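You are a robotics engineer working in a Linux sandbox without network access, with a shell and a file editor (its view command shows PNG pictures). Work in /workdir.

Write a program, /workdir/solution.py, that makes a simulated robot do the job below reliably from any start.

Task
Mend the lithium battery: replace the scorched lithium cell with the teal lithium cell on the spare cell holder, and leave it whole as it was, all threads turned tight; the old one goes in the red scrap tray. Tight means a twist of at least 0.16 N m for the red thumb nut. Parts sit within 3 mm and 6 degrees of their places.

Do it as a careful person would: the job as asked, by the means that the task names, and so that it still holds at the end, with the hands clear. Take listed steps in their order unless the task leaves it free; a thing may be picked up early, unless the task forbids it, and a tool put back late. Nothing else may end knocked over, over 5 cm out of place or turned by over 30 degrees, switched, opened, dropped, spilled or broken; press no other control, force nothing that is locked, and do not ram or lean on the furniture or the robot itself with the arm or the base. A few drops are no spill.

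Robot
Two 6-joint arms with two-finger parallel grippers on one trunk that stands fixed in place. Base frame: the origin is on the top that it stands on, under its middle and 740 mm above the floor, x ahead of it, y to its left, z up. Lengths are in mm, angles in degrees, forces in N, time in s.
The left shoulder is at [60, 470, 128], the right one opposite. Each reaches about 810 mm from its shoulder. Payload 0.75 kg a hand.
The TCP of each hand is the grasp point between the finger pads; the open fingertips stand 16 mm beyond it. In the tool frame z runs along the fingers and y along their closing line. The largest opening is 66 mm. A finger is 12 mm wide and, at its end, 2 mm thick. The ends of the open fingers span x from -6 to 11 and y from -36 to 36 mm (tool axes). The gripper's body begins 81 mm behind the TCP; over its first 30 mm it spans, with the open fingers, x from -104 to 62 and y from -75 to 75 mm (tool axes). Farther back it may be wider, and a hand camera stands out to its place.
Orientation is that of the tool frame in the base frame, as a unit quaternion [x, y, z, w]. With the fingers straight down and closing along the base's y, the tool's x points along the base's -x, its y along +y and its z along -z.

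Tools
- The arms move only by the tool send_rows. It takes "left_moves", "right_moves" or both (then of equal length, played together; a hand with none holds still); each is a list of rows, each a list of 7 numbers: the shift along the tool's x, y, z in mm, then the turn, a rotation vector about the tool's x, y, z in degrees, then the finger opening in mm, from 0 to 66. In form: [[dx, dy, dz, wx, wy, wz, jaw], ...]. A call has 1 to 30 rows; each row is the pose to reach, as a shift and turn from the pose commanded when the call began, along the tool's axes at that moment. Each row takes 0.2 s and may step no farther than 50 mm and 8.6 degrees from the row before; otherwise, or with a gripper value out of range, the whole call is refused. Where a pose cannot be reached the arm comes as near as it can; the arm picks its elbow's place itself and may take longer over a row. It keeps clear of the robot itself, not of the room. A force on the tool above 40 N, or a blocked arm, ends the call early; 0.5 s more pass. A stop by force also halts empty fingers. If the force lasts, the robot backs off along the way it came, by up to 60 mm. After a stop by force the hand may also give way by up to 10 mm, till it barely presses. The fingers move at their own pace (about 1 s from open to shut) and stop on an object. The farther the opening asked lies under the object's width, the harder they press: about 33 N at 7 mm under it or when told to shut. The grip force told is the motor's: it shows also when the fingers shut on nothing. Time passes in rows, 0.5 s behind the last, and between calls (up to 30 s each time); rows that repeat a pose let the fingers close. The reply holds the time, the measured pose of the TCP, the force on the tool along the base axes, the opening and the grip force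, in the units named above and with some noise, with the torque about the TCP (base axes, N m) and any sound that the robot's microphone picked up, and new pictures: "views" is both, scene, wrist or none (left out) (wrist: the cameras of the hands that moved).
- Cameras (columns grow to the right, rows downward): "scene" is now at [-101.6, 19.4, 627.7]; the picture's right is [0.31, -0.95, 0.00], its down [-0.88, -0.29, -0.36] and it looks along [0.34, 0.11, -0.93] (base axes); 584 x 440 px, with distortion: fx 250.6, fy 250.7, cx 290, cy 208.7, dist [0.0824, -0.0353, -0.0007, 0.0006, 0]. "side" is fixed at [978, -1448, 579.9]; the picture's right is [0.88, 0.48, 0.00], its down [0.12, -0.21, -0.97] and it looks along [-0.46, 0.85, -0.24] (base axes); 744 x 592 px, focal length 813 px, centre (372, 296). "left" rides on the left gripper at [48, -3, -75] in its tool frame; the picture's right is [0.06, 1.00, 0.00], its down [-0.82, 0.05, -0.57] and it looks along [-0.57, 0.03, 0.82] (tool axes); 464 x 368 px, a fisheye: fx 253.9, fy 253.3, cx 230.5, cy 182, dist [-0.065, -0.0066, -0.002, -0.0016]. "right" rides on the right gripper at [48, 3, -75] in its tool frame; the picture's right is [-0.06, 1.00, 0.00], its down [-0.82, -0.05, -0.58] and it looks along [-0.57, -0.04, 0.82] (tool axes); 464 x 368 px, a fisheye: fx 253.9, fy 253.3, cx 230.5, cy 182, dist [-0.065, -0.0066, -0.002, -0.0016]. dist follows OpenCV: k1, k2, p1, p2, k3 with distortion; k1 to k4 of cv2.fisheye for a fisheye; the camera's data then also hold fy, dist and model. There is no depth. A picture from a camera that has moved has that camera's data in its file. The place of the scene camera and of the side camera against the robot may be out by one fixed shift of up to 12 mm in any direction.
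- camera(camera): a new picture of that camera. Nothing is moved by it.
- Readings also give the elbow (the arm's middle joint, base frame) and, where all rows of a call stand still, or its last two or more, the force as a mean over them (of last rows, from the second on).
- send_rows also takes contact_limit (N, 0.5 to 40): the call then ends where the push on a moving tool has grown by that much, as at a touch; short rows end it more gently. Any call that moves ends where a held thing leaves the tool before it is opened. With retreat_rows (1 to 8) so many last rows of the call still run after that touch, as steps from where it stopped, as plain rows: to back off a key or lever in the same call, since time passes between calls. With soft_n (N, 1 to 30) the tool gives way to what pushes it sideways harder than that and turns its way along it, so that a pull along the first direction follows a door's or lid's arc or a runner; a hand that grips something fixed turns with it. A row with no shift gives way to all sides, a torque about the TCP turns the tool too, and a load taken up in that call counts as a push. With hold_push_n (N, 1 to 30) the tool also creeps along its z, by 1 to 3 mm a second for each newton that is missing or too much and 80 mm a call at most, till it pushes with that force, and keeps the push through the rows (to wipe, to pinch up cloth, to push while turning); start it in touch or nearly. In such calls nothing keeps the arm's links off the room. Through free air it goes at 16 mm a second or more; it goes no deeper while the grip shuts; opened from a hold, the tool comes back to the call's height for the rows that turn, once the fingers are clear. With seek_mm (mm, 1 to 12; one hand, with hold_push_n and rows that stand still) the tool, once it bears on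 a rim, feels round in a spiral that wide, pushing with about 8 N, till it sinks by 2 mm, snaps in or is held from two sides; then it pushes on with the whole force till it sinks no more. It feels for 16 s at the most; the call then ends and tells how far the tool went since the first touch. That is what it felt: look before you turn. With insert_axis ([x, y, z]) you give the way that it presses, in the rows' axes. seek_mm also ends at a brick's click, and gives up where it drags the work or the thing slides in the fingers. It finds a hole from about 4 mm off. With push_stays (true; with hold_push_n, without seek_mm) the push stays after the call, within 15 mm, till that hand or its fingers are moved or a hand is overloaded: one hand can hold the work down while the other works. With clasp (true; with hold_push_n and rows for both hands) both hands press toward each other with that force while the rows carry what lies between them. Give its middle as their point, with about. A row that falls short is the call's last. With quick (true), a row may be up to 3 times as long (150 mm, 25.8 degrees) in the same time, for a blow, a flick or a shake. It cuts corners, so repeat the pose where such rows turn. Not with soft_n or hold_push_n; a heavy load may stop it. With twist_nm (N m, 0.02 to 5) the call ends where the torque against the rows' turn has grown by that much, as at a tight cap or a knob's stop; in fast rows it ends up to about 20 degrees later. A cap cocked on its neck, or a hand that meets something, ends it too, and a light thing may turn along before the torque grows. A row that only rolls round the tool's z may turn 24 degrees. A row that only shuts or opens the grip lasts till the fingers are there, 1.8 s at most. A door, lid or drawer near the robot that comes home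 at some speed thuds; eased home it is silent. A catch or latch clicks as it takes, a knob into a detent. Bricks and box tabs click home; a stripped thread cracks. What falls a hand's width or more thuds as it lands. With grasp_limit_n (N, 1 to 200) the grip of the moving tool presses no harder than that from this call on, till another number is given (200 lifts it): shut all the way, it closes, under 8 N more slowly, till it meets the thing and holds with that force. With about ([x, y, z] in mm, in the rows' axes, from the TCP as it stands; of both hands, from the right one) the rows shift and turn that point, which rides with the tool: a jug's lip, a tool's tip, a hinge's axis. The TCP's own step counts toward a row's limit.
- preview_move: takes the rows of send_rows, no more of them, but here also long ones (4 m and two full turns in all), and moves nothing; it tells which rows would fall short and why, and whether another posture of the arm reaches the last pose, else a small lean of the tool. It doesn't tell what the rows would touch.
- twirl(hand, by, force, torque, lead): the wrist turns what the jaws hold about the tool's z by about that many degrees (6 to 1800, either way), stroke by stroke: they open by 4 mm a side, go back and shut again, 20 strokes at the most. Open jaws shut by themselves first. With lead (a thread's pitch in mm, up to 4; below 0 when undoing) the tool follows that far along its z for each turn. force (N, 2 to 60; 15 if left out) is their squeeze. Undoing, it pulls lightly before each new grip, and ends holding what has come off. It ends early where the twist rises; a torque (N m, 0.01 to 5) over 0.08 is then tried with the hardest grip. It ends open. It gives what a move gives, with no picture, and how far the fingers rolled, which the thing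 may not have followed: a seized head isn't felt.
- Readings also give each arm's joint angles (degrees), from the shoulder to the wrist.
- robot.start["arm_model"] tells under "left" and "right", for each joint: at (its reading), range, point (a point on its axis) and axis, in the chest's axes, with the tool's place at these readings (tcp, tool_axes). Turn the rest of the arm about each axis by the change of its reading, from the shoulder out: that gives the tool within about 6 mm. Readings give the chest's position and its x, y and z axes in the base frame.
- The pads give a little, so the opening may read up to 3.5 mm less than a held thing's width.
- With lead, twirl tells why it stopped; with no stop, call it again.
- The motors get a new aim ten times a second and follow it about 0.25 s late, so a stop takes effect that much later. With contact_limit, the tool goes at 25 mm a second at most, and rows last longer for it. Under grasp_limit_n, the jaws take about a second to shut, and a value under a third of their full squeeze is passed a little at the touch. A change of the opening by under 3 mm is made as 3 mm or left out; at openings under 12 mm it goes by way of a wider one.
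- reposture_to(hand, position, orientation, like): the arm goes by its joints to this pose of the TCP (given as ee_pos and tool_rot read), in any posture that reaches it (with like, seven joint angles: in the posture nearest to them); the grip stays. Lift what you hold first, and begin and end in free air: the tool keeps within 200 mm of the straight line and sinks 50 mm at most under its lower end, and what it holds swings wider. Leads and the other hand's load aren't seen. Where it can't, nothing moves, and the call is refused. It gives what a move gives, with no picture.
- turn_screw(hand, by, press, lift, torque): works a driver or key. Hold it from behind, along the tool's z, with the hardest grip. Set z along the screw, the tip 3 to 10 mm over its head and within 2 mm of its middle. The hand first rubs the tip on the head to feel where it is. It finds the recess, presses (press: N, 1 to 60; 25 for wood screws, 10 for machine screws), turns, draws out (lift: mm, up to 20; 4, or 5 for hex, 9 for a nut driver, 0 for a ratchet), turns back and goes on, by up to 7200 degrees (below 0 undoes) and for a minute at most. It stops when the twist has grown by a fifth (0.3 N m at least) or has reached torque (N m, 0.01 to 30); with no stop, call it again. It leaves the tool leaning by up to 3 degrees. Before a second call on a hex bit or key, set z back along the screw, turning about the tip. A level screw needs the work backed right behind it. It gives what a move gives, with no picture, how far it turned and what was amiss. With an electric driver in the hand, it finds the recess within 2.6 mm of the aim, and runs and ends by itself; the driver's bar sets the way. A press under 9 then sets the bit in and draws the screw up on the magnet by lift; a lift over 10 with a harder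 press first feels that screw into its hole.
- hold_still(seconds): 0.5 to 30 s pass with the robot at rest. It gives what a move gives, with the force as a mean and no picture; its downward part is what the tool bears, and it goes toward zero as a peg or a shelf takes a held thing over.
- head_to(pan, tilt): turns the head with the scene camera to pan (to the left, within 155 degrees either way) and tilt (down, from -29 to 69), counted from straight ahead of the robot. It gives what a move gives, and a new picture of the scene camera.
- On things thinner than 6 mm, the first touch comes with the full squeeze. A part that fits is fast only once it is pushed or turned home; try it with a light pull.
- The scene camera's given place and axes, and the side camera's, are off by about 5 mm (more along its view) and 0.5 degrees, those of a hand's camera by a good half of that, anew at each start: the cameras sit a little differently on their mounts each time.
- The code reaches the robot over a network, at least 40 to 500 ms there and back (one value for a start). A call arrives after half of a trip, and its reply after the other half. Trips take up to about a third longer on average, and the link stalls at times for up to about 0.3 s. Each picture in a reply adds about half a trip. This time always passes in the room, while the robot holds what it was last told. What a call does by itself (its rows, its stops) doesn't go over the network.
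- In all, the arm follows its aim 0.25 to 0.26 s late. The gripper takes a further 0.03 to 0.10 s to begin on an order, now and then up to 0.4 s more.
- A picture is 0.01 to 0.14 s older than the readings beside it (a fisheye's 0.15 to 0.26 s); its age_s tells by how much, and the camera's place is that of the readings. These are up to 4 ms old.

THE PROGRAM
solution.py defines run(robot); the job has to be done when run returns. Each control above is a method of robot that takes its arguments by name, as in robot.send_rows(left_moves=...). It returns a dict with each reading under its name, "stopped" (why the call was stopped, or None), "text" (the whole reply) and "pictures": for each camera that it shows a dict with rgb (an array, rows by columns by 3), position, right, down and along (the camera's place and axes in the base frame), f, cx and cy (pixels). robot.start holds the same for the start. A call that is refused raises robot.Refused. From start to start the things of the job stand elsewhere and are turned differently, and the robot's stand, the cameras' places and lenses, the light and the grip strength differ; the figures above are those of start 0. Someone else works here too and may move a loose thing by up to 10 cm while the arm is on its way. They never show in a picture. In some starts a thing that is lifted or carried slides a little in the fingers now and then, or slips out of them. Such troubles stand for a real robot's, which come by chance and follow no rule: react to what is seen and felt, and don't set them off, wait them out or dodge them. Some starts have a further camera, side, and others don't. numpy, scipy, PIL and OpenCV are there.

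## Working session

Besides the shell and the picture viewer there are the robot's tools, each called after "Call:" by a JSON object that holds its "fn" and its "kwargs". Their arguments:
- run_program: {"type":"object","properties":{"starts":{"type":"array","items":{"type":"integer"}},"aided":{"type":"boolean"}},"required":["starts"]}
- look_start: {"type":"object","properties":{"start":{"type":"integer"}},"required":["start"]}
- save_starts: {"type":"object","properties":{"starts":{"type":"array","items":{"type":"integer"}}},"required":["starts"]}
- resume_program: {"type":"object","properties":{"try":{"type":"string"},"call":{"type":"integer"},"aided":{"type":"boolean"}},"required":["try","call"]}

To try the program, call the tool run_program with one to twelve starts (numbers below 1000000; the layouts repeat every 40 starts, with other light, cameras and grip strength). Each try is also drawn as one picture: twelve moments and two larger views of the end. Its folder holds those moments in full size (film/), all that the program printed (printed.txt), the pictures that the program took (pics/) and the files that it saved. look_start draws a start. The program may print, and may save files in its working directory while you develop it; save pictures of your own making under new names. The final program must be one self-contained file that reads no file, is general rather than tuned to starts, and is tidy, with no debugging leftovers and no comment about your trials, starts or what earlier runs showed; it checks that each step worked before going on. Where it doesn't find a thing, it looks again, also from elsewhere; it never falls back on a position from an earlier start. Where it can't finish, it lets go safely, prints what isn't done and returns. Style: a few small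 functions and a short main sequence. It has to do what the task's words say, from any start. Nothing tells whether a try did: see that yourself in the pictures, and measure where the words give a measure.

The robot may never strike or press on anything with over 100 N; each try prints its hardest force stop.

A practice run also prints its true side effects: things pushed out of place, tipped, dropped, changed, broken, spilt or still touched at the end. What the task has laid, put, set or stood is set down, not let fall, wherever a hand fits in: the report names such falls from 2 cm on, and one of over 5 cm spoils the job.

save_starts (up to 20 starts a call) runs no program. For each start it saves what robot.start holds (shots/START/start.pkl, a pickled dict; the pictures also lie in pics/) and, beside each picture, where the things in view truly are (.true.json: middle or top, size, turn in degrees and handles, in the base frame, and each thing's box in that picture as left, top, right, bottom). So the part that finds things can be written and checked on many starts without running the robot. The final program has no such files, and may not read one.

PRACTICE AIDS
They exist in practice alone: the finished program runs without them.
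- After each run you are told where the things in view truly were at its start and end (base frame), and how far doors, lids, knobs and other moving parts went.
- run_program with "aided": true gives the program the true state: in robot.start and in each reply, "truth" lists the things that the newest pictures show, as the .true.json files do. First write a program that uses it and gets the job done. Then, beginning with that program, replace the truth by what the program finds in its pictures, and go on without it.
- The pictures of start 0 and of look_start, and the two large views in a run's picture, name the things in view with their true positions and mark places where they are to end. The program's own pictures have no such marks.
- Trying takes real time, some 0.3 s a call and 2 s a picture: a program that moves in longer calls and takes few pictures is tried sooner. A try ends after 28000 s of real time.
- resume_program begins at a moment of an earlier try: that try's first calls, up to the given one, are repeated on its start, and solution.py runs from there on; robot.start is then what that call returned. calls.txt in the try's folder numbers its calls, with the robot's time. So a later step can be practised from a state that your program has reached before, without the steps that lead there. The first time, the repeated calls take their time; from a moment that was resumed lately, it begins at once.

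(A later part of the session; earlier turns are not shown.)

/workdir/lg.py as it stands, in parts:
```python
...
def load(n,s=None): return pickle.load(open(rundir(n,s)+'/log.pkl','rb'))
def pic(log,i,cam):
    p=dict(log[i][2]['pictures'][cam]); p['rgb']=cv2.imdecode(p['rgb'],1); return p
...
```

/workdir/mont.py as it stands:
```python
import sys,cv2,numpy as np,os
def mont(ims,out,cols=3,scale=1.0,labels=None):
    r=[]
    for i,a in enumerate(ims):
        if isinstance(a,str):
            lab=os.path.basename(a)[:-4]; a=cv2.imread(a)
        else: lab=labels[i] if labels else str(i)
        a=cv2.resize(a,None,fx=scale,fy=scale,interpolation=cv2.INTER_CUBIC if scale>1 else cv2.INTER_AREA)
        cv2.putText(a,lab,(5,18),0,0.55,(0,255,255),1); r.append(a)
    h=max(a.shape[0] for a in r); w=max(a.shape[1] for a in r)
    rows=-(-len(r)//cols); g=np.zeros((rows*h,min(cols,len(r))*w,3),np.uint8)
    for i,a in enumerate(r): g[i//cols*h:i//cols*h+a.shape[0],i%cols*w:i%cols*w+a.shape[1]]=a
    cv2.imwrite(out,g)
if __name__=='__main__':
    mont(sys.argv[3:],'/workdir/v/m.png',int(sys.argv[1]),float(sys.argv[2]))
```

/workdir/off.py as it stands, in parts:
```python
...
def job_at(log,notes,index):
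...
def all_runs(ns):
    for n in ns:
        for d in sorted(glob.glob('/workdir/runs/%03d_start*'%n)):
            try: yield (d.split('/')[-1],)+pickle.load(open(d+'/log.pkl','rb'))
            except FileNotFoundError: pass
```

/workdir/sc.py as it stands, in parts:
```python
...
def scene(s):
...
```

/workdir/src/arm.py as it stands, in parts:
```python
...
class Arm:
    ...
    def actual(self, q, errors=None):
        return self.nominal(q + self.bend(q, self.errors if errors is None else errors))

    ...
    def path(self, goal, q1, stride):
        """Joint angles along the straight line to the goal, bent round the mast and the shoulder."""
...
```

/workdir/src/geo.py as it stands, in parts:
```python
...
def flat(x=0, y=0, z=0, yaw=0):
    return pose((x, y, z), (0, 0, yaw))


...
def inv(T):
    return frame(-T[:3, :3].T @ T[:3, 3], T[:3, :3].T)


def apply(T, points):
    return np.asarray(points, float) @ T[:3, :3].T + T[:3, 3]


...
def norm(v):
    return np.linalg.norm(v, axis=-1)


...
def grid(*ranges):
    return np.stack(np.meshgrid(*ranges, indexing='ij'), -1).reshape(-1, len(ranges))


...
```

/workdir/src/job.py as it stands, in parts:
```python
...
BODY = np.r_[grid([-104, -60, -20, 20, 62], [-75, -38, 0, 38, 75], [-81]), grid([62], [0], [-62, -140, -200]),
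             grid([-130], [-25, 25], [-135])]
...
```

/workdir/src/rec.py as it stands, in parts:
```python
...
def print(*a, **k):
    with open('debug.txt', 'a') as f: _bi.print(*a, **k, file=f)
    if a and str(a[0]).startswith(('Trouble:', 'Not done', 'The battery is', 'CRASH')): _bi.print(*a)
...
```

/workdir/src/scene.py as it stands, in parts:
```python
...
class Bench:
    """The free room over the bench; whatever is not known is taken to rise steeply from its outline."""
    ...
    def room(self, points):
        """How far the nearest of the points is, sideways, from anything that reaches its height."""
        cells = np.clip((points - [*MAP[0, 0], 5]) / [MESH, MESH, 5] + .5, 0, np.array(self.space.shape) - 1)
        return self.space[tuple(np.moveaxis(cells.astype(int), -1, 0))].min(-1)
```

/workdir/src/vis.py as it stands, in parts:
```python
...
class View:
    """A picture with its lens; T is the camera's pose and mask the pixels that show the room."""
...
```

```bash
cd /workdir && python3 - <<'E'
from lg import *
import numpy as np
log,notes=load(61,1072)
ims=[];labs=[]
for i in range(246,285):
    n,a,r=log[i]
    print(i,n,'%.0f'%r['time'],np.round(r['right_ee_pos']),np.round(r['right_wrist_force']),np.round(r['left_ee_pos']),list(r['pictures']), np.round(r['right_joint angles']))
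    for c in r['pictures']:
        if c in('scene','right'):
            ims.append(cv2.resize(pic(log,i,c)['rgb'][:,:,::-1],(464,368)));labs.append('%d %s'%(i,c))
mont(ims[:12],'v/m.png',4,.8,labs[:12])
E
```

```text
246 send_rows 659 [186. -21.  58.] [-2. -3. -2.] [232. 372. 332.] [] [75. 27.  0. 85. -3. 68.  6.]
247 send_rows 661 [186. -21.  86.] [ 1.  5. -2.] [232. 372. 332.] [] [75. 25.  0. 82. -2. 73.  5.]
248 send_rows 662 [186. -20.  86.] [ 0.  6. -1.] [232. 372. 332.] ['right'] [75. 25.  0. 82. -2. 73.  5.]
249 send_rows 664 [185. -21. 148.] [-1. -8. -5.] [232. 372. 332.] [] [75. 23.  0. 73. -2. 85.  5.]
250 send_rows 668 [ 279. -350.  152.] [-1.  1.  1.] [232. 372. 332.] [] [ 29. -18.   0. 124.  -1.  75.   8.]
251 send_rows 669 [ 279. -350.  152.] [-1.  0.  0.] [232. 372. 332.] ['right'] [ 29. -18.   0. 124.  -1.  75.   8.]Traceback (most recent call last):
  File "<stdin>", line 7, in <module>
KeyError: 'time'
```

View /workdir/v/m.png

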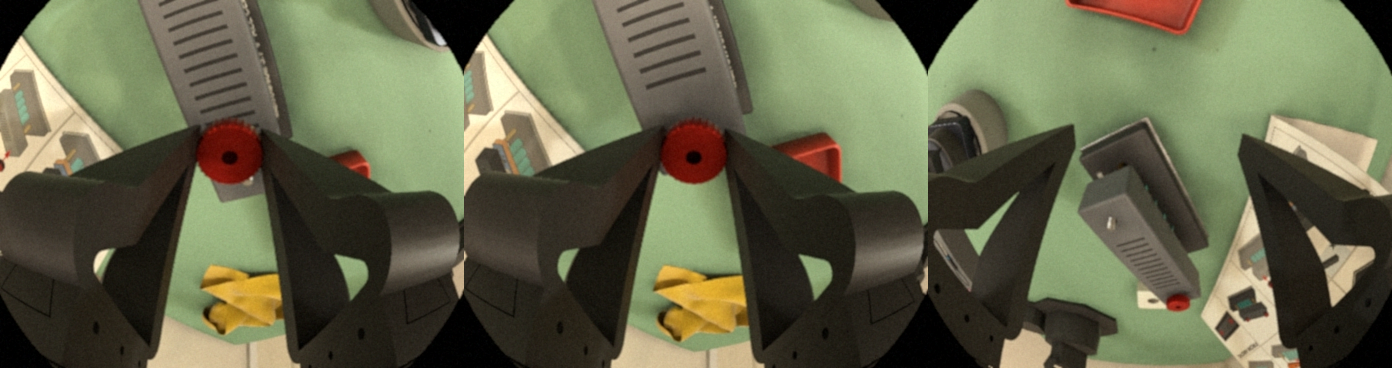

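```bash
cd /workdir && python3 - <<'E'
from lg import *
import numpy as np
log,notes=load(61,1072)
ims=[];labs=[]
for i in range(250,285):
    n,a,r=log[i]
    if 'time' not in r: print(i,n); continue
    print(i,n,'%.0f'%r['time'],np.round(r['right_ee_pos']),np.round(r['right_wrist_force']),list(r['pictures']), np.round(r['right_joint angles']))
    for c in r['pictures']:
        if c in('scene','right'):
            ims.append(cv2.resize(pic(log,i,c)['rgb'][:,:,::-1],(464,368)));labs.append('%d %s'%(i,c))
mont(ims[:12],'v/m.png',4,.8,labs[:12])
E
```

```text
250 send_rows 668 [ 279. -350.  152.] [-1.  1.  1.] [] [ 29. -18.   0. 124.  -1.  75.   8.]
251 send_rows 669 [ 279. -350.  152.] [-1.  0.  0.] ['right'] [ 29. -18.   0. 124.  -1.  75.   8.]
252 preview_move
253 send_rows 672 [ 302. -341.   51.] [ 0. -0.  0.] [] [ 29.  -4.   0. 131.  -1.  54.   7.]
254 send_rows 673 [ 302. -341.   51.] [-0. -1. -0.] ['right'] [ 29.  -4.   0. 131.  -1.  54.   7.]
255 send_rows 674 [ 302. -341.   51.] [ 1. -0.  0.] [] [ 29.  -4.   0. 131.  -1.  54.   7.]
256 send_rows 677 [ 302. -340.   96.] [-3. -1. -1.] [] [ 29.  -9.   0. 126.  -1.  64.   7.]
257 send_rows 679 [ 302. -342.  148.] [-6. -4. -7.] [] [ 29. -13.   0. 120.  -2.  75.   8.]
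258 send_rows 682 [ 234. -381.  331.] [-4. -2. -7.] [] [ 29. -27.   0.  96.  -2. 112.   7.]
259 head_to 683 [ 234. -381.  331.] [-5. -0. -7.] ['scene'] [ 29. -27.   0.  96.  -2. 112.   7.]
260 send_rows 688 [ 374. -267.  226.] [ 2.  0. -1.] [] [ 34.   4.   0.  86.  -2.  92. 133.]
261 send_rows 689 [ 374. -267.  226.] [ 1.  0. -2.] ['right'] [ 34.   4.   0.  86.  -2.  92. 133.]
262 send_rows 695 [ 342. -284.  148.] [5. 4. 2.] [] [ 34.  -1.   0. 107.  -2.  76.  13.]
263 send_rows 696 [ 342. -284.  148.] [4. 4. 1.] ['right'] [ 34.  -1.   0. 107.  -2.  76.  13.]
264 preview_move
265 send_rows 698 [ 364. -275.   51.] [-2. -1. -0.] [] [ 34.  10.   0. 112.  -2.  58.  12.]
266 send_rows 699 [ 364. -275.   51.] [-1. -1. -0.] ['right'] [ 34.  10.   0. 112.  -2.  58.  12.]
267 send_rows 701 [ 365. -274.   31.] [2. 2. 1.] [] [ 34.  13.   0. 113.  -2.  55.  12.]
268 send_rows 703 [ 364. -275.   31.] [-2. -1. -1.] [] [ 34.  13.   0. 113.  -2.  56.  11.]
269 send_rows 705 [ 365. -274.   16.] [-1.  0.  1.] [] [ 34.  15.   0. 114.  -2.  53.  11.]
270 send_rows 706 [ 365. -274.   16.] [-3. -2.  0.] [] [ 34.  15.   0. 114.  -2.  53.  11.]
271 send_rows 708 [ 364. -274.   38.] [-4. -4. -5.] [] [ 34.  12.   0. 113.  -2.  57.  11.]
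272 send_rows 709 [ 364. -274.   38.] [-3. -2. -5.] ['right'] [ 34.  12.   0. 113.  -2.  57.  11.]
273 send_rows 712 [ 365. -276.  146.] [ 0. -1. -4.] [] [ 34.   3.   0. 102.  -2.  76.  11.]
274 send_rows 716 [158.  47. 150.] [-0.  1.  2.] [] [80. 38.  0. 48. -3. 95. 10.]
275 send_rows 717 [158.  47. 150.] [0. 3. 2.] ['right'] [80. 38.  0. 48. -3. 95. 10.]
276 send_rows 719 [158.  49. 130.] [2. 7. 2.] [] [80. 40.  0. 49. -2. 94. 10.]
277 send_rows 720 [158.  49. 130.] [1. 8. 3.] ['right'] [80. 40.  0. 49. -3. 94. 10.]
278 send_rows 723 [190. -13. 126.] [-0. -1. -3.] [] [75. 27.  0. 72. -2. 84.  5.]
279 send_rows 724 [190. -13. 128.] [ 5. 14.  1.] [] [75. 26.  0. 72. -2. 84.  5.]
280 send_rows 726 [189. -14. 130.] [ 0.  1. -4.] [] [75. 26.  0. 72. -2. 85.  5.]
281 send_rows 727 [190. -12. 128.] [2. 6. 0.] [] [75. 26.  0. 72. -2. 84.  5.]
282 send_rows 729 [190. -13. 126.] [ 5. 16.  3.] [] [75. 26.  0. 72. -2. 83.  5.]
283 send_rows 730 [190. -14. 126.] [-1. -8. -7.] [] [75. 26.  0. 73. -2. 84.  5.]
284 send_rows 732 [190. -14. 126.] [-2. -7. -6.] [] [75. 26.  0. 73. -2. 84.  5.]
```

View /workdir/v/m.png

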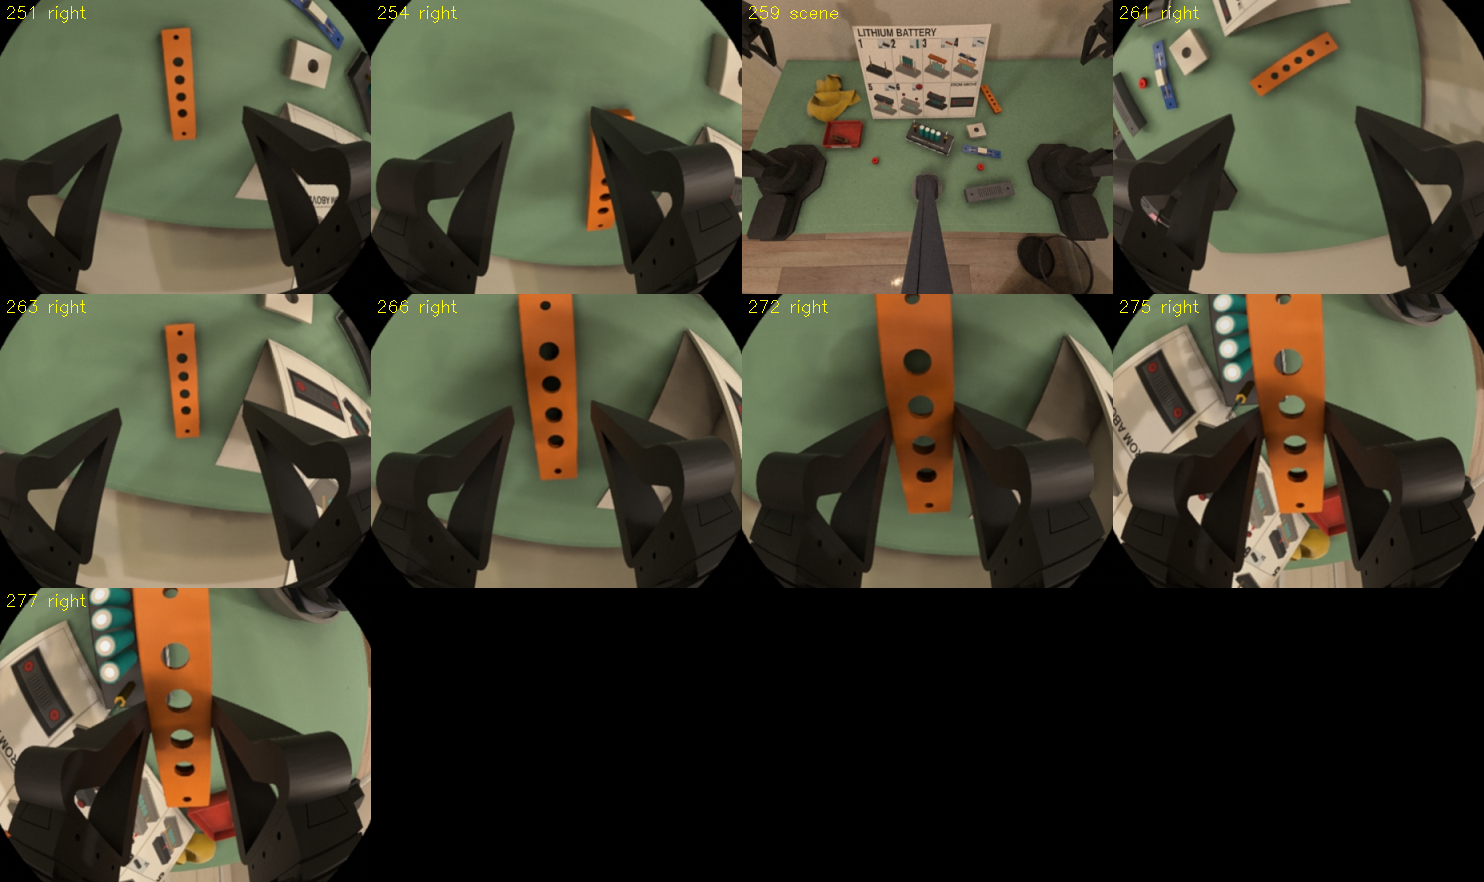

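```bash
cd /workdir && tail -5 runs/061_start1072/printed.txt | cut -c1-300; cat > leaf.py <<'E'
import glob,cv2,numpy as np,sys
out=[]
for d in sorted(glob.glob('runs/0[4-9]*_start*')):
    if d[5:8]<sys.argv[1]: continue
    fs=sorted(glob.glob(d+'/pics/*scene.png'))
    ff=sorted(glob.glob(d+'/film/*.png'))
    if len(fs)<3 or not ff: continue
    a=cv2.imread(ff[1]); b=cv2.imread(ff[-1])
    g=[cv2.cvtColor(x,cv2.COLOR_BGR2GRAY) for x in (a,b)]
    orb=cv2.SIFT_create(1500)
    (k1,d1),(k2,d2)=[orb.detectAndCompute(x,None) for x in g]
    m=[p for p,q in cv2.BFMatcher().knnMatch(d1,d2,k=2) if p.distance<.6*q.distance]
    P=np.array([k1[x.queryIdx].pt for x in m]);Q=np.array([k2[x.trainIdx].pt for x in m])
    sel=P[:,1]<a.shape[0]*.33
    s=np.linalg.norm(P-Q,axis=1)[sel]
    out.append((np.percentile(s,70) if len(s) else -1,len(s),d))
for o in sorted(out)[::-1][:14]: print('%.1f %d %s'%o)
print(len(out))
E
python3 leaf.py 040
```

```text
Trouble: the spacer is not where it was
The battery is mended.
167.0 17 runs/060_start1063
148.0 20 runs/046_start46
54.6 89 runs/061_start1072
8.6 121 runs/043_start73
6.2 47 runs/046_start82
4.9 153 runs/042_start58
4.4 39 runs/045_start70
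2.4 47 runs/041_start48
2.2 57 runs/048_start92
1.9 70 runs/041_start56
1.6 59 runs/054_start1012
1.4 32 runs/059_start1050
1.4 66 runs/054_start1023
1.4 52 runs/055_start1030
145
```

```bash
cd /workdir && python3 - <<'E'
import glob,cv2
from mont import mont
ims=[];labs=[]
for d in ['060_start1063','046_start46','043_start73','046_start82','042_start58','045_start70']:
    ff=sorted(glob.glob('runs/'+d+'/film/*.png'))
    for f in (ff[1],ff[-1]): ims.append(cv2.imread(f)); labs.append(d+' '+f.split('/')[-1])
mont(ims,'v/m.png',4,.6,labs)
E
```

```text
(no output)
```

View /workdir/v/m.png

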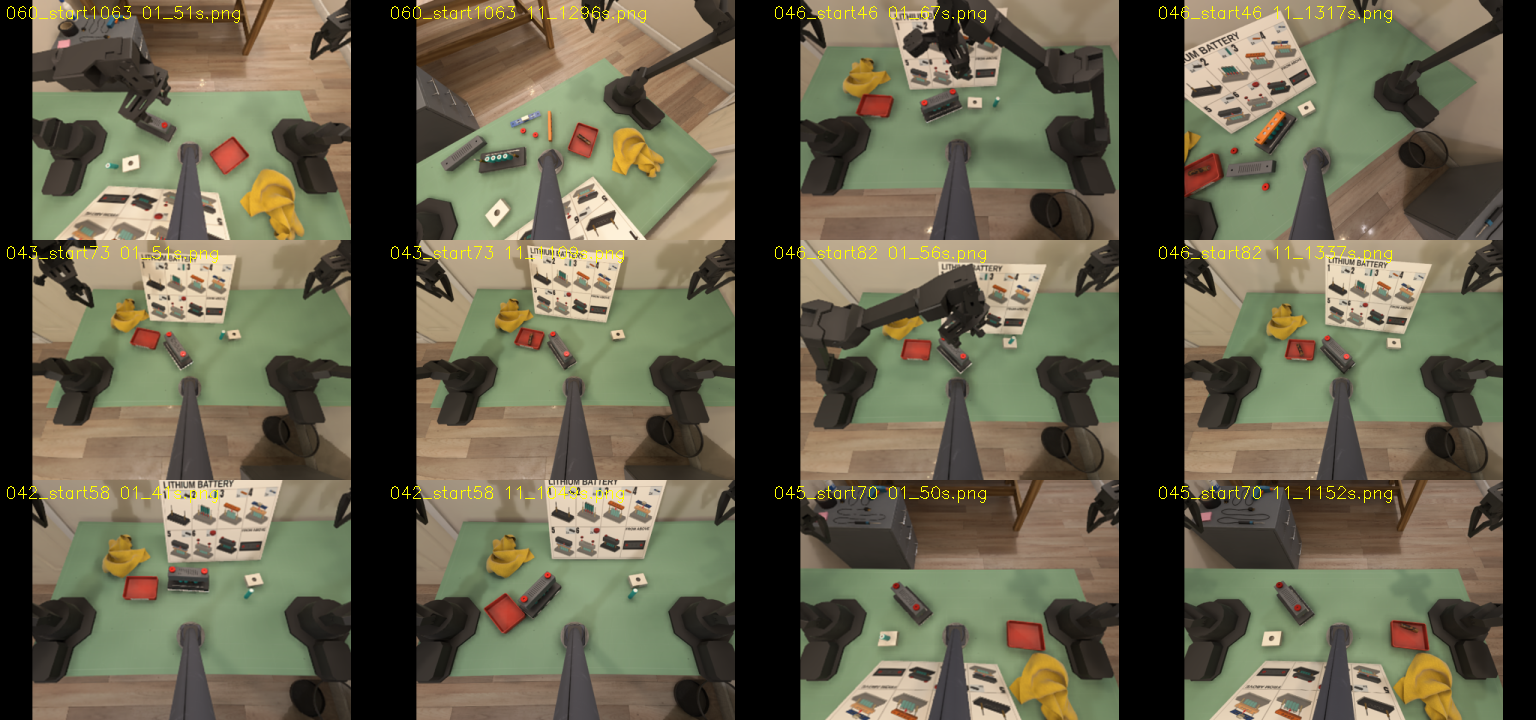

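```bash
cd /workdir && cat off.py; cat src/rec.py | head -90; cat src/geo.py | sed -n 1,90p; ls shots | head -50; python3 -c "
import json,glob
f=sorted(glob.glob('shots/32/**/*scene.true.json',recursive=True))
print(f); print([t for t in json.load(open(f[0])) if 'leaf' in str(t)] if f else '')"
```

```text
from lg import *
import time
from job import *
import job as JJ, arm as AA
class R: 
    notes=[]; log=[]
JJ.REC=AA.REC=R
_src=open('src/rec.py').read()
def _thaw(x, parts):
    if isinstance(x, tuple) and len(x) == 2 and isinstance(x[0], str) and x[0] == '#part': return parts[x[1]]
    if isinstance(x, list): return [_thaw(y, parts) for y in x]
    return x
def job_at(log,notes,index):
    class Rob: start=log[0][2]
    L=[d for d in (pickle.loads(x[2]) for x in notes if x[0]=='state') if d['index']==index]
    if not L: return None
    S=L[0]; job=Job(Rob)
    parts = [Part.__new__(Part) for _ in S['parts']]
    for p, d in zip(parts, S['parts']): p.__dict__.update(d)
    job.__dict__.update({k: _thaw(v, parts) for k, v in S['job'].items()})
    job.hood = job.layers[2]
    for a, d in zip(job.arms, S['arms']): a.__dict__.update({k: _thaw(v, parts) for k, v in d.items()})
    if 'space' in S: job.bench = Bench.__new__(Bench); job.bench.space = S['space'].astype(np.float32)
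    return job
def all_runs(ns):
    for n in ns:
        for d in sorted(glob.glob('/workdir/runs/%03d_start*'%n)):
            try: yield (d.split('/')[-1],)+pickle.load(open(d+'/log.pkl','rb'))
            except FileNotFoundError: pass


import pickle as _pickle, traceback as _tb, base64 as _b64
np.set_printoptions(precision=1, suppress=True, linewidth=200)
class Recorder:
    def __init__(s, robot):
        s.r, s.start, s.Refused, s.log, s.notes = robot, robot.start, robot.Refused, [], []
        s.log.append(('start', {}, s.lean(robot.start))); s.tag = ''; s.last = robot.start; s.true = robot.start.get('truth', []); s.base = SAVED['call'] if SAVED else 0
    def lean(s, rep):
        rep = dict(rep)
        rep['pictures'] = {k: {a: (cv2.imencode('.png', b)[1] if a == 'rgb' else b) for a, b in p.items()} for k, p in rep.get('pictures', {}).items()}
        return rep
    def brief(s, name, near=None):
        L = [t for t in s.true if name.replace('spare cell', 'teal').replace('scorched cell', 'scorched') in t['name'] and 'centre' in t]
        if not L: return ''
        t = min(L, key=lambda t: 0 if near is None else norm(np.array(t['centre'][:2]) - near[:2, 3]))
        return '%s %s y%s t%s' % (t['centre'][:2], t['foot_top_z'][0], t.get('yaw'), t.get('tilt'))
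    def off(s, part, T):
        key = {'spare cell': 'teal', 'scorched cell': 'scorched', 'board': 'board', 'spacer': 'spacer', 'hood': 'hood', 'nut': 'nut', 'cell': 'teal'}[part.name]
        L = [t for t in s.true if key in t['name'] and 'centre' in t]
        if not L: return ''
        c = apply(T, [0, 0, corners(part.shape)[:, 2].max() / 2])
        t = min(L, key=lambda t: norm(np.array(t['centre'][:3]) - c))
        return 'true %s t%s/%.0f' % ((np.array(t['centre'][:3]) - c).round().astype(int), t.get('tilt'), np.degrees(np.arccos(min(1, T[2, 2]))))
    def z(s, arm):
        L = [t for t in s.last.get('truth', []) if 'centre' in t and 'foot_top_z' in t and arm.held.name.split()[-1] in t['name']]
        if not L: return ''
        t = min(L, key=lambda t: norm(np.array(t['centre']) - apply(arm.T @ arm.hold, arm.held.shape[0, 1:4])))
        return 'true %d t%s' % (t['foot_top_z'][0], t.get('tilt'))
    def nut(s, T):
        N = [t for t in s.true if 'nut' in t['name']]; B = [t for t in s.true if 'base' in t['name']]
        if not N or not B: return ''
        n = min(N, key=lambda t: norm(np.array(t['centre'][:2]) - T[:2, 3])); b = B[0]
        return 'z%d rel %d tilt %d base %s %d' % (n['foot_top_z'][0], (b['yaw'] - n['yaw'] + 180) % 360 - 180, n['tilt'], b['centre'][:2], b['yaw'])
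    def __getattr__(s, name):
        def call(**k):
            rep = getattr(s.r, name)(**k)
            s.log.append((name, k, s.lean(rep))); s.last = rep if 'time' in rep else s.last
            if rep.get('pictures') and 'truth' in rep: s.true = rep['truth']
            for l in rep['text'].split('\n'):
                if 'sound' in l or 'heard' in l or 'microphone' in l: print('   SOUND', l)
            return rep
        return call
def _freeze(x, parts):
    if isinstance(x, Part):
        if x not in parts: parts.append(x)
        return ('#part', parts.index(x))
    if isinstance(x, list): return [_freeze(y, parts) for y in x]
    return x
def _thaw(x, parts):
    if isinstance(x, tuple) and len(x) == 2 and isinstance(x[0], str) and x[0] == '#part': return parts[x[1]]
    if isinstance(x, list): return [_thaw(y, parts) for y in x]
    return x
def state(job, index, name):
    parts = []
    d = dict(call=REC.base + len(REC.log) - 1, index=index, job={k: _freeze(v, parts) for k, v in job.__dict__.items() if k not in ('robot', 'arms', 'scene', 'bench')},
             arms=[{k: _freeze(v, parts) for k, v in a.__dict__.items() if k not in ('robot', 'reply')} for a in job.arms])
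    d['parts'] = [p.__dict__ for p in parts]
    if hasattr(job, 'bench'): d['space'] = np.clip(job.bench.space, -120, 120).astype(np.int8)
    REC.notes.append(('state', len(REC.log) - 1, _pickle.dumps(d)))
    print('== %d %s call %d t=%.0f' % (index, name, d['call'], REC.last['time']))
def restore(robot, job):
    if not SAVED: return job, 0
    parts = [Part.__new__(Part) for _ in SAVED['parts']]
    for p, d in zip(parts, SAVED['parts']): p.__dict__.update(d)
    fresh = job.layers
    job.__dict__.update({k: _thaw(v, parts) for k, v in SAVED['job'].items()})
    job.hood = job.layers[2]
    for p, f in zip(job.layers, fresh): p.gates, p.grip, p.opening = f.gates, f.grip, f.opening
    for a, d in zip(job.arms, SAVED['arms']): a.__dict__.update({k: _thaw(v, parts) for k, v in d.items()})
    if 'space' in SAVED: job.bench = Bench.__new__(Bench); job.bench.space = SAVED['space'].astype(np.float32)
    return job, SAVED['index']
import builtins as _bi
def print(*a, **k):
    with open('debug.txt', 'a') as f: _bi.print(*a, **k, file=f)
    if a and str(a[0]).startswith(('Trouble:', 'Not done', 'The battery is', 'CRASH')): _bi.print(*a)
_run = run
def run(robot):
    global REC
    REC = Recorder(robot)
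    try:
        _run(REC)
    except BaseException:
        print('CRASH', _tb.format_exc()[-700:])
    finally:
        _pickle.dump((REC.log, REC.notes), open('log.pkl', 'wb'))
"""Replaces the scorched cell of a lithium battery with the spare one.

The things are found by fitting their shapes to the pictures. The nuts, hood, board and spacer are taken off and put
down on free places, the cells are exchanged, and the battery is built up again and its nuts are turned tight.
Lengths are in mm, angles in degrees and torques in N m.
"""
import cv2
import numpy as np
from scipy.optimize import least_squares
from scipy.spatial.transform import Rotation


# ---------------------------------------------------------------- poses (4 x 4, mm and degrees)

def pose(place=(0, 0, 0), turn=(0, 0, 0)):
    T = np.eye(4)
    T[:3, :3] = cv2.Rodrigues(np.radians(np.array(turn, float)))[0]
    T[:3, 3] = place
    return T


def flat(x=0, y=0, z=0, yaw=0):
    return pose((x, y, z), (0, 0, yaw))


def frame(place, axes):
    T = pose(place)
    T[:3, :3] = axes
    return T


def to_pose(v):
    return pose(v[:3], v[3:])


def to_vector(T):
    return np.r_[T[:3, 3], Rotation.from_matrix(T[:3, :3]).as_rotvec(degrees=True)]


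def inv(T):
    return frame(-T[:3, :3].T @ T[:3, 3], T[:3, :3].T)


def apply(T, points):
    return np.asarray(points, float) @ T[:3, :3].T + T[:3, 3]


def gap(goal, T):
    """Shift and turn, along the base's axes, that take T to the goal."""
    return to_vector(frame(goal[:3, 3] - T[:3, 3], goal[:3, :3] @ T[:3, :3].T))


def yaw_of(T):
    """The turn about the vertical, by the y axis, which stays level in all poses used here."""
    return np.degrees(np.arctan2(-T[0, 1], T[1, 1]))


def bearing(v):
    return np.degrees(np.arctan2(v[..., 1], v[..., 0]))


def wrap(angle):
    return (angle + 180) % 360 - 180


def best(fits):
    """The pair of score and pose with the highest score."""
    return max(fits, key=lambda fit: fit[0])


def raised(T, height):
    return pose((0, 0, height)) @ T


def norm(v):
    return np.linalg.norm(v, axis=-1)


def unit(v):
    return v / (norm(v)[..., None] + 1e-9)


def grid(*ranges):
    return np.stack(np.meshgrid(*ranges, indexing='ij'), -1).reshape(-1, len(ranges))


def span(half, step):
    return np.arange(-round(half / step), round(half / step) + 1) * step


0
1
10
11
12
13
14
15
16
17
18
19
2
20
21
22
23
24
25
26
27
28
29
3
30
31
32
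33
34
35
36
37
38
39
4
5
6
7
8
9
['shots/32/pics/000_scene.true.json']
[]
```

```bash
cd /workdir && cat > trav.py <<'E'
from off import *
import sys
rows=[]
for name,log,notes in all_runs([int(a) for a in sys.argv[1:]]):
    job=job_at(log,notes,1)
    if job is None: continue
    bench=None; k=0
    for x in notes:
        if x[0]=='survey':
            v=View(pic(log,x[1],'scene'),x[2]); pend=(v,x[3]); bench=None
        if x[0]=='step' and x[1]>20:
            arm=job.arms[x[2]=='right']; q0,q1=x[3],x[4]
            A,B=arm.actual(q0),arm.actual(q1)
            if norm(A[:2,3]-B[:2,3])<100: continue
            if bench is None: bench=Bench(*pend)
            arm.q,arm.T=q0,A
            way=[A]+[arm.actual(q) for q in arm.path(B,q1,30)]
            r=np.array([bench.room(apply(T,BODY)) for T in way])
            d=np.array([bench.room(T[None,:3,3]+[0,0,81]) for T in way])
            rows.append((name,x[1],x[2],A[:3,3].round(),B[:3,3].round(),r[0],r.min(),r[-1],d[0],d.min(),d[-1],way[r.argmin()][:3,3].round()))
pickle.dump(rows,open('v/trav%s.pkl'%sys.argv[1],'wb'))
print(len(rows))
E
(python3 trav.py 61 59 &  python3 trav.py 60 57; wait); python3 - <<'E'
import pickle,numpy as np
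R=pickle.load(open('v/trav61.pkl','rb'))+pickle.load(open('v/trav60.pkl','rb'))
R.sort(key=lambda r:r[6]-min(r[5],r[7],10))
for r in R[:45]: print(r[0],r[1],r[2],r[3],r[4],'body %.0f %.0f %.0f  disc %.0f %.0f %.0f'%r[5:11],r[11])
print(len(R),sum(r[6]<min(r[5],r[7],10)-5 for r in R))
E
```

```text
903
1024
057_start1068 332 right [ 327. -397.  159.] [185.  -7. 162.] body 47 -36 42  disc 123 91 140 [ 286. -285.  160.]
059_start1052 204 right [139.  30. 181.] [   8. -193.  190.] body 21 -34 46  disc 101 96 148 [108. -92. 185.]
060_start1060 176 left [145.  -8. 146.] [ -9. 203. 149.] body 17 -34 32  disc 100 99 160 [ 44. 138. 148.]
061_start1072 179 right [186. -10. 145.] [ 304. -336.  149.] body 36 -33 50  disc 140 83 173 [ 255. -200.  147.]
059_start1046 164 left [194.  74. 153.] [  3. 144. 155.] body 56 -31 26  disc 161 97 100 [ 98. 109. 154.]
059_start1046 323 left [  3. 147. 155.] [151.  53. 155.] body 30 -31 41  disc 104 99 117 [ 96. 111. 155.]
061_start1075 151 right [246. -23. 150.] [ 328. -396.  155.] body 100 -30 54  disc 181 88 130 [ 309. -310.  154.]
061_start1072 346 right [  -9. -207.  160.] [136.  60. 162.] body 28 -30 11  disc 164 104 104 [  33. -145.  161.]
060_start1060 133 right [145.  -7. 158.] [  -8. -204.  162.] body 14 -30 28  disc 100 99 160 [  66. -129.  160.]
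059_start1046 309 left [193.  76. 148.] [ 29. 144. 150.] body 56 -28 24  disc 161 102 104 [ 92. 118. 149.]
061_start1079 108 right [134. -11. 147.] [ 112. -180.  149.] body 6 -31 42  disc 93 90 167 [127. -65. 148.]
061_start1075 289 right [ 327. -398.  152.] [201. -28. 155.] body 54 -26 84  disc 133 100 160 [ 300. -319.  152.]
060_start1060 356 right [145.  -6. 144.] [  -3. -228.  150.] body 14 -26 52  disc 100 100 172 [  63. -131.  147.]
060_start1059 172 right [130.  57. 146.] [  52. -193.  149.] body 8 -28 32  disc 95 95 157 [  77. -120.  148.]
059_start1054 428 right [150. -35. 145.] [  89. -169.  149.] body 36 -26 70  disc 110 105 143 [123. -94. 147.]
059_start1055 107 right [145. -11. 146.] [ 100. -193.  149.] body 14 -26 46  disc 101 100 169 [130. -69. 147.]
060_start1061 361 right [  51. -194.  149.] [146. -29. 149.] body 34 -26 28  disc 157 101 108 [ 110. -100.  149.]
060_start1059 240 right [128.  49. 148.] [  48. -215.  150.] body 9 -26 52  disc 92 90 180 [  81. -110.  149.]
057_start1038 187 right [111.  87. 154.] [100. -65. 150.] body 20 -26 9  disc 98 74 74 [119.   0. 152.]
059_start1054 67 right [ 114. -147.  148.] [147. -37. 149.] body 50 -25 32  disc 142 105 110 [135. -77. 149.]
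060_start1067 277 right [159.  11. 146.] [ 235. -373.  330.] body 20 -24 20  disc 117 108 146 [ 215. -271.  281.]
060_start1067 289 left [233. 192. 153.] [191. -34. 155.] body 50 -24 28  disc 135 106 124 [213.  86. 154.]
057_start1028 323 right [ 312. -398.  159.] [185.  -5. 162.] body 52 -24 44  disc 133 102 140 [ 276. -286.  160.]
057_start1039 112 right [134. -12. 148.] [ 124. -181.  149.] body 6 -28 54  disc 89 89 174 [131. -58. 148.]
060_start1059 127 left [129.  52. 160.] [ 64. 205. 162.] body 8 -26 38  disc 93 93 171 [107. 103. 161.]
057_start1043 271 right [ 313. -373.  148.] [234.  14. 149.] body 62 -23 70  disc 140 88 174 [ 290. -263.  148.]
060_start1061 134 left [150.   4. 160.] [ 40. 192. 162.] body 28 -22 26  disc 108 105 154 [ 84. 125. 161.]
060_start1061 315 left [151.   5. 147.] [ 37. 216. 150.] body 32 -22 47  disc 108 105 156 [ 88. 123. 149.]
059_start1053 421 left [110.  31. 151.] [ 32. 229. 150.] body 9 -23 56  disc 69 69 148 [ 98.  62. 151.]
060_start1058 330 left [-10. 203. 160.] [157.   9. 162.] body 28 -22 36  disc 161 110 112 [ 49. 149. 161.]
059_start1055 371 right [  98. -192.  148.] [153.   9. 149.] body 41 -21 16  disc 169 107 108 [145. -48. 149.]
061_start1072 188 right [ 303. -339.  149.] [144.   7. 150.] body 53 -20 28  disc 176 100 100 [ 254. -233.  149.]
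061_start1072 250 right [181. -17. 149.] [ 280. -345.  150.] body 40 -20 67  disc 138 101 186 [ 222. -153.  149.]
060_start1067 164 right [ 234. -375.  328.] [149. -15. 150.] body 23 -20 20  disc 152 106 106 [ 209. -272.  277.]
059_start1054 417 right [  18. -227.  148.] [145. -61. 150.] body 64 -20 37  disc 184 111 111 [  96. -126.  149.]
060_start1059 303 left [130.  53. 149.] [ 77. 225. 150.] body 12 -20 61  disc 93 93 193 [115. 102. 149.]
060_start1060 402 right [  86. -209.  148.] [133. -32. 149.] body 53 -20 14  disc 180 92 93 [ 115. -101.  149.]
060_start1067 306 left [157.   7. 148.] [ -4. 228. 150.] body 20 -20 52  disc 112 111 164 [ 86. 132. 149.]
057_start1068 137 right [148. -70. 160.] [ 328. -396.  162.] body 56 -20 50  disc 118 102 125 [ 273. -296.  161.]
061_start1072 274 right [ 365. -270.  147.] [153.  54. 149.] body -45 -74 21  disc 78 34 117 [ 316. -195.  147.]
060_start1064 220 left [-45. 242. 183.] [128. -50. 184.] body 52 -34 -6  disc 132 92 93 [ 12. 145. 183.]
059_start1052 370 right [ 123. -182.  148.] [156.  -7. 150.] body 54 -18 11  disc 177 112 112 [149. -49. 149.]
060_start1067 256 right [  39. -192.  148.] [136.  76. 149.] body 26 -18 26  disc 154 109 110 [  55. -147.  148.]
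059_start1046 273 left [237. 371. 326.] [ 99. -74. 150.] body 37 -17 11  disc 133 78 82 [121. -23. 171.]
060_start1061 108 right [143. -57. 149.] [  52. -193.  149.] body 32 -17 32  disc 109 105 157 [ 103. -116.  149.]
1927 354
```

```bash
cd /workdir && python3 - <<'E'
import json,glob
for s in range(40):
    seen=None
    for f in glob.glob('shots/%d/pics/*.true.json'%s):
        d=json.load(open(f)); d=d if isinstance(d,list) else d.get('things',d.get('truth',[]))
        for t in d:
            if 'leaflet' in str(t): seen=t
    print(s, {k:v for k,v in seen.items() if k not in('name','box')} if seen else None)
E
```

```text
0 None
1 {'centre': [459.0, -59.0, 133.0], 'size': [420.0, 193.0, 265.0], 'yaw': -88.0, 'tilt': 0, 'foot_top_z': [0.0, 265.0]}
2 {'centre': [393.0, -133.0, 133.0], 'size': [420.0, 193.0, 265.0], 'yaw': -93.0, 'tilt': 0, 'foot_top_z': [0.0, 265.0]}
3 {'centre': [433.0, -78.0, 133.0], 'size': [420.0, 193.0, 265.0], 'yaw': -97.0, 'tilt': 0, 'foot_top_z': [0.0, 265.0]}
4 {'centre': [463.0, -55.0, 133.0], 'size': [420.0, 193.0, 265.0], 'yaw': -89.0, 'tilt': 0, 'foot_top_z': [0.0, 265.0]}
5 {'centre': [490.0, 42.0, 133.0], 'size': [420.0, 193.0, 265.0], 'yaw': -94.0, 'tilt': 0, 'foot_top_z': [0.0, 265.0]}
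6 {'centre': [411.0, 28.0, 133.0], 'size': [420.0, 193.0, 265.0], 'yaw': -87.0, 'tilt': 0, 'foot_top_z': [0.0, 265.0]}
7 {'centre': [432.0, 8.0, 133.0], 'size': [420.0, 193.0, 265.0], 'yaw': -85.0, 'tilt': 0, 'foot_top_z': [0.0, 265.0]}
8 {'centre': [453.0, -51.0, 133.0], 'size': [420.0, 193.0, 265.0], 'yaw': -89.0, 'tilt': 0, 'foot_top_z': [0.0, 265.0]}
9 None
10 {'centre': [445.0, -133.0, 133.0], 'size': [420.0, 193.0, 265.0], 'yaw': -93.0, 'tilt': 0, 'foot_top_z': [0.0, 265.0]}
11 None
12 None
13 {'centre': [484.0, 20.0, 133.0], 'size': [420.0, 193.0, 265.0], 'yaw': -99.0, 'tilt': 0, 'foot_top_z': [0.0, 265.0]}
14 {'centre': [397.0, -80.0, 133.0], 'size': [420.0, 193.0, 265.0], 'yaw': -103.0, 'tilt': 0, 'foot_top_z': [0.0, 265.0]}
15 {'centre': [380.0, 45.0, 133.0], 'size': [420.0, 193.0, 265.0], 'yaw': -94.0, 'tilt': 0, 'foot_top_z': [0.0, 265.0]}
16 {'centre': [505.0, -60.0, 133.0], 'size': [420.0, 193.0, 265.0], 'yaw': -87.0, 'tilt': 0, 'foot_top_z': [0.0, 265.0]}
17 {'centre': [425.0, -171.0, 133.0], 'size': [420.0, 193.0, 265.0], 'yaw': -88.0, 'tilt': 0, 'foot_top_z': [0.0, 265.0]}
18 {'centre': [436.0, -106.0, 133.0], 'size': [420.0, 193.0, 265.0], 'yaw': -88.0, 'tilt': 0, 'foot_top_z': [0.0, 265.0]}
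19 None
20 {'centre': [361.0, -172.0, 133.0], 'size': [420.0, 193.0, 265.0], 'yaw': -86.0, 'tilt': 0, 'foot_top_z': [0.0, 265.0]}
21 {'centre': [437.0, -65.0, 133.0], 'size': [420.0, 193.0, 265.0], 'yaw': -92.0, 'tilt': 0, 'foot_top_z': [0.0, 265.0]}
22 {'centre': [440.0, -16.0, 133.0], 'size': [420.0, 193.0, 265.0], 'yaw': -91.0, 'tilt': 0, 'foot_top_z': [0.0, 265.0]}
23 None
24 None
25 {'centre': [419.0, -77.0, 133.0], 'size': [420.0, 193.0, 265.0], 'yaw': -87.0, 'tilt': 0, 'foot_top_z': [0.0, 265.0]}
26 {'centre': [499.0, -144.0, 133.0], 'size': [420.0, 193.0, 265.0], 'yaw': -88.0, 'tilt': 0, 'foot_top_z': [0.0, 265.0]}
27 {'centre': [357.0, -77.0, 133.0], 'size': [420.0, 193.0, 265.0], 'yaw': -92.0, 'tilt': 0, 'foot_top_z': [0.0, 265.0]}
28 {'centre': [413.0, -95.0, 133.0], 'size': [420.0, 193.0, 265.0], 'yaw': -84.0, 'tilt': 0, 'foot_top_z': [0.0, 265.0]}
29 None
30 None
31 {'centre': [454.0, 10.0, 133.0], 'size': [420.0, 193.0, 265.0], 'yaw': -91.0, 'tilt': 0, 'foot_top_z': [0.0, 265.0]}
32 {'centre': [371.0, 13.0, 133.0], 'size': [420.0, 193.0, 265.0], 'yaw': -89.0, 'tilt': 0, 'foot_top_z': [0.0, 265.0]}
33 {'centre': [473.0, 14.0, 133.0], 'size': [420.0, 193.0, 265.0], 'yaw': -93.0, 'tilt': 0, 'foot_top_z': [0.0, 265.0]}
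34 {'centre': [458.0, -58.0, 133.0], 'size': [420.0, 193.0, 265.0], 'yaw': -90.0, 'tilt': 0, 'foot_top_z': [0.0, 265.0]}
35 {'centre': [469.0, -114.0, 133.0], 'size': [420.0, 193.0, 265.0], 'yaw': -99.0, 'tilt': 0, 'foot_top_z': [0.0, 265.0]}
36 {'centre': [460.0, -123.0, 133.0], 'size': [420.0, 193.0, 265.0], 'yaw': -84.0, 'tilt': 0, 'foot_top_z': [0.0, 265.0]}
37 {'centre': [404.0, 63.0, 133.0], 'size': [420.0, 193.0, 265.0], 'yaw': -86.0, 'tilt': 0, 'foot_top_z': [0.0, 265.0]}
38 {'centre': [416.0, -32.0, 133.0], 'size': [420.0, 193.0, 265.0], 'yaw': -91.0, 'tilt': 0, 'foot_top_z': [0.0, 265.0]}
39 {'centre': [447.0, -81.0, 133.0], 'size': [420.0, 193.0, 265.0], 'yaw': -93.0, 'tilt': 0, 'foot_top_z': [0.0, 265.0]}
```

```bash
cd /workdir && cat > leaft.py <<'E'
from off import *
import json
LEAF={}
for s in range(40):
    for f in glob.glob('shots/%d/pics/*.true.json'%s):
        d=json.load(open(f)); d=d if isinstance(d,list) else d.get('things',d.get('truth',[]))
        for t in d:
            if 'leaflet' in str(t): LEAF[s]=flat(*t['centre'][:2],0,t['yaw'])
from scipy.spatial import cKDTree
u=np.linspace(0,1,60); w=np.linspace(-210,210,85)
PTS=np.array([(x,-96.5+134*a,265*a) for x in w for a in u]+[(x,96.5-59*a,265*a) for x in w for a in u])
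TREE=cKDTree(PTS)
HAND=np.r_[grid(np.linspace(-104,62,8),np.linspace(-75,75,7),[-81,-111]),grid([62],[0],[-62,-140,-200]),grid([-130],[-25,25],[-135]),grid([0],[-40,0,40],[16,-40])]
def true_clear(L,T): return TREE.query(apply(inv(L)@T,HAND))[0].min()
E
cat > trav2.py <<'E'
from leaft import *
import sys
rows=[]
for name,log,notes in all_runs([int(a) for a in sys.argv[1:]]):
    job=job_at(log,notes,1); L=LEAF.get(int(name.split('start')[1])%40)
    if job is None or L is None: continue
    for x in notes:
        if x[0]=='step':
            arm=job.arms[x[2]=='right']; q0,q1=x[3],x[4]
            A,B=arm.actual(q0),arm.actual(q1)
            if abs(q0-q1).max()<5: continue
            arm.q,arm.T=q0,A
            way=[A]+[arm.actual(q) for q in arm.path(B,q1,30)]
            r=np.array([true_clear(L,T) for T in way])
            rows.append((name,x[1],x[2],A[:3,3].round(),B[:3,3].round(),r[0],r.min(),r[-1],way[r.argmin()][:3,3].round()))
pickle.dump(rows,open('v/trav2%s.pkl'%sys.argv[1],'wb'))
E
(python3 trav2.py 61 59 54 &  python3 trav2.py 60 57 55; wait); python3 - <<'E'
import pickle,numpy as np
R=pickle.load(open('v/trav261.pkl','rb'))+pickle.load(open('v/trav260.pkl','rb'))
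R.sort(key=lambda r:r[6])
for r in R[:40]: print(r[0],r[1],r[2],r[3],r[4],'true %.0f %.0f %.0f'%r[5:8],r[8])
print(len(R))
E
```

```text
061_start1072 274 right [ 365. -270.  147.] [153.  54. 149.] true 1 1 114 [ 365. -270.  147.]
061_start1072 262 right [ 374. -261.  227.] [ 342. -278.  150.] true 36 1 1 [ 342. -278.  150.]
061_start1072 273 right [ 364. -269.   40.] [ 364. -269.  149.] true 2 1 1 [ 364. -269.  149.]
061_start1072 265 right [ 342. -278.  149.] [ 365. -270.   51.] true 1 1 3 [ 342. -278.  149.]
059_start1050 301 right [ 323. -384.  154.] [ 334. -354.  150.] true 50 2 36 [ 329. -367.  152.]
054_start1014 153 right [  66. -181.  155.] [ 328. -396.  155.] true 176 3 40 [ 262. -342.  155.]
059_start1054 131 right [  67. -183.  162.] [ 329. -396.  162.] true 178 3 40 [ 263. -343.  162.]
054_start1020 225 left [220. 166.  71.] [220. 166. 150.] true 5 5 119 [220. 166.  71.]
060_start1060 225 right [ 233. -352.   19.] [ 233. -352.   44.] true 5 5 16 [ 233. -352.   19.]
057_start1043 193 right [193. -23. 146.] [ 316. -372.  149.] true 149 5 41 [ 307. -347.  149.]
057_start1043 271 right [ 313. -373.  148.] [234.  14. 149.] true 43 5 118 [ 307. -346.  148.]
054_start1020 219 left [217. 168. 186.] [219. 167.  63.] true 137 6 6 [219. 167.  63.]
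059_start1054 345 right [ 327. -395.  160.] [ 112. -236.  162.] true 40 6 129 [ 279. -360.  161.]
054_start1020 239 right [ 230. -353.   18.] [ 230. -353.   43.] true 7 7 18 [ 230. -353.   18.]
054_start1014 311 right [  69. -180.  149.] [ 305. -387.  150.] true 172 7 39 [ 262. -349.  150.]
060_start1060 211 left [220. 169.  69.] [220. 169. 150.] true 7 7 121 [220. 169.  69.]
059_start1054 333 right [  68. -179.  149.] [ 304. -388.  150.] true 173 8 41 [ 261. -350.  150.]
060_start1060 205 left [218. 169. 186.] [218. 169.  61.] true 136 8 8 [218. 169.  61.]
054_start1014 323 right [ 328. -397.  155.] [  97. -218.  155.] true 40 8 143 [ 282. -361.  155.]
061_start1072 179 right [186. -10. 145.] [ 304. -336.  149.] true 84 10 37 [ 255. -200.  147.]
055_start1032 186 right [184.  -3. 144.] [ 304. -336.  149.] true 86 10 37 [ 254. -197.  147.]
061_start1076 222 left [267. 164.  78.] [267. 164. 150.] true 11 11 124 [267. 164.  78.]
060_start1060 222 right [ 232. -351.   51.] [ 233. -353.   32.] true 20 11 11 [ 233. -353.   32.]
057_start1036 208 left [267. 164.  75.] [267. 164. 150.] true 11 11 124 [267. 164.  75.]
055_start1027 184 left [293. 216.  20.] [293. 216.  52.] true 12 12 17 [293. 216.  20.]
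057_start1036 202 left [266. 164. 185.] [267. 163.  69.] true 139 12 12 [267. 163.  69.]
061_start1076 216 left [267. 164. 184.] [268. 162.  71.] true 138 13 13 [268. 162.  71.]
060_start1067 159 left [232. 192.  26.] [232. 192.  58.] true 13 13 17 [232. 192.  26.]
057_start1043 202 right [ 314. -374.  150.] [161. -51. 150.] true 43 14 150 [ 301. -347.  150.]
060_start1067 288 left [233. 192.  50.] [233. 192. 155.] true 15 15 37 [233. 192.  50.]
059_start1047 309 right [265. -65.  46.] [265. -65. 155.] true 15 15 65 [265. -65.  46.]
060_start1067 154 left [232. 191. 159.] [232. 192.  45.] true 40 16 16 [232. 192.  45.]
060_start1060 227 right [ 233. -353.   42.] [ 233. -353.  184.] true 16 16 79 [ 233. -353.   42.]
060_start1067 281 left [209. 184. 150.] [232. 192.  58.] true 50 16 16 [232. 192.  58.]
055_start1027 265 left [292. 217. 146.] [208. -15. 149.] true 35 16 68 [275. 171. 147.]
057_start1038 312 right [ 362. -397.  154.] [190. -91. 155.] true 58 16 134 [ 305. -295.  154.]
055_start1027 255 left [318. 223. 151.] [293. 216.  51.] true 33 16 16 [293. 216.  51.]
061_start1078 309 right [ 362. -397.  155.] [190. -90. 155.] true 58 16 133 [ 305. -295.  155.]
060_start1067 161 left [233. 192.  56.] [233. 192. 150.] true 16 16 36 [233. 192.  56.]
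055_start1027 179 left [292. 215. 155.] [292. 216.  41.] true 37 17 17 [292. 216.  41.]
6576
```

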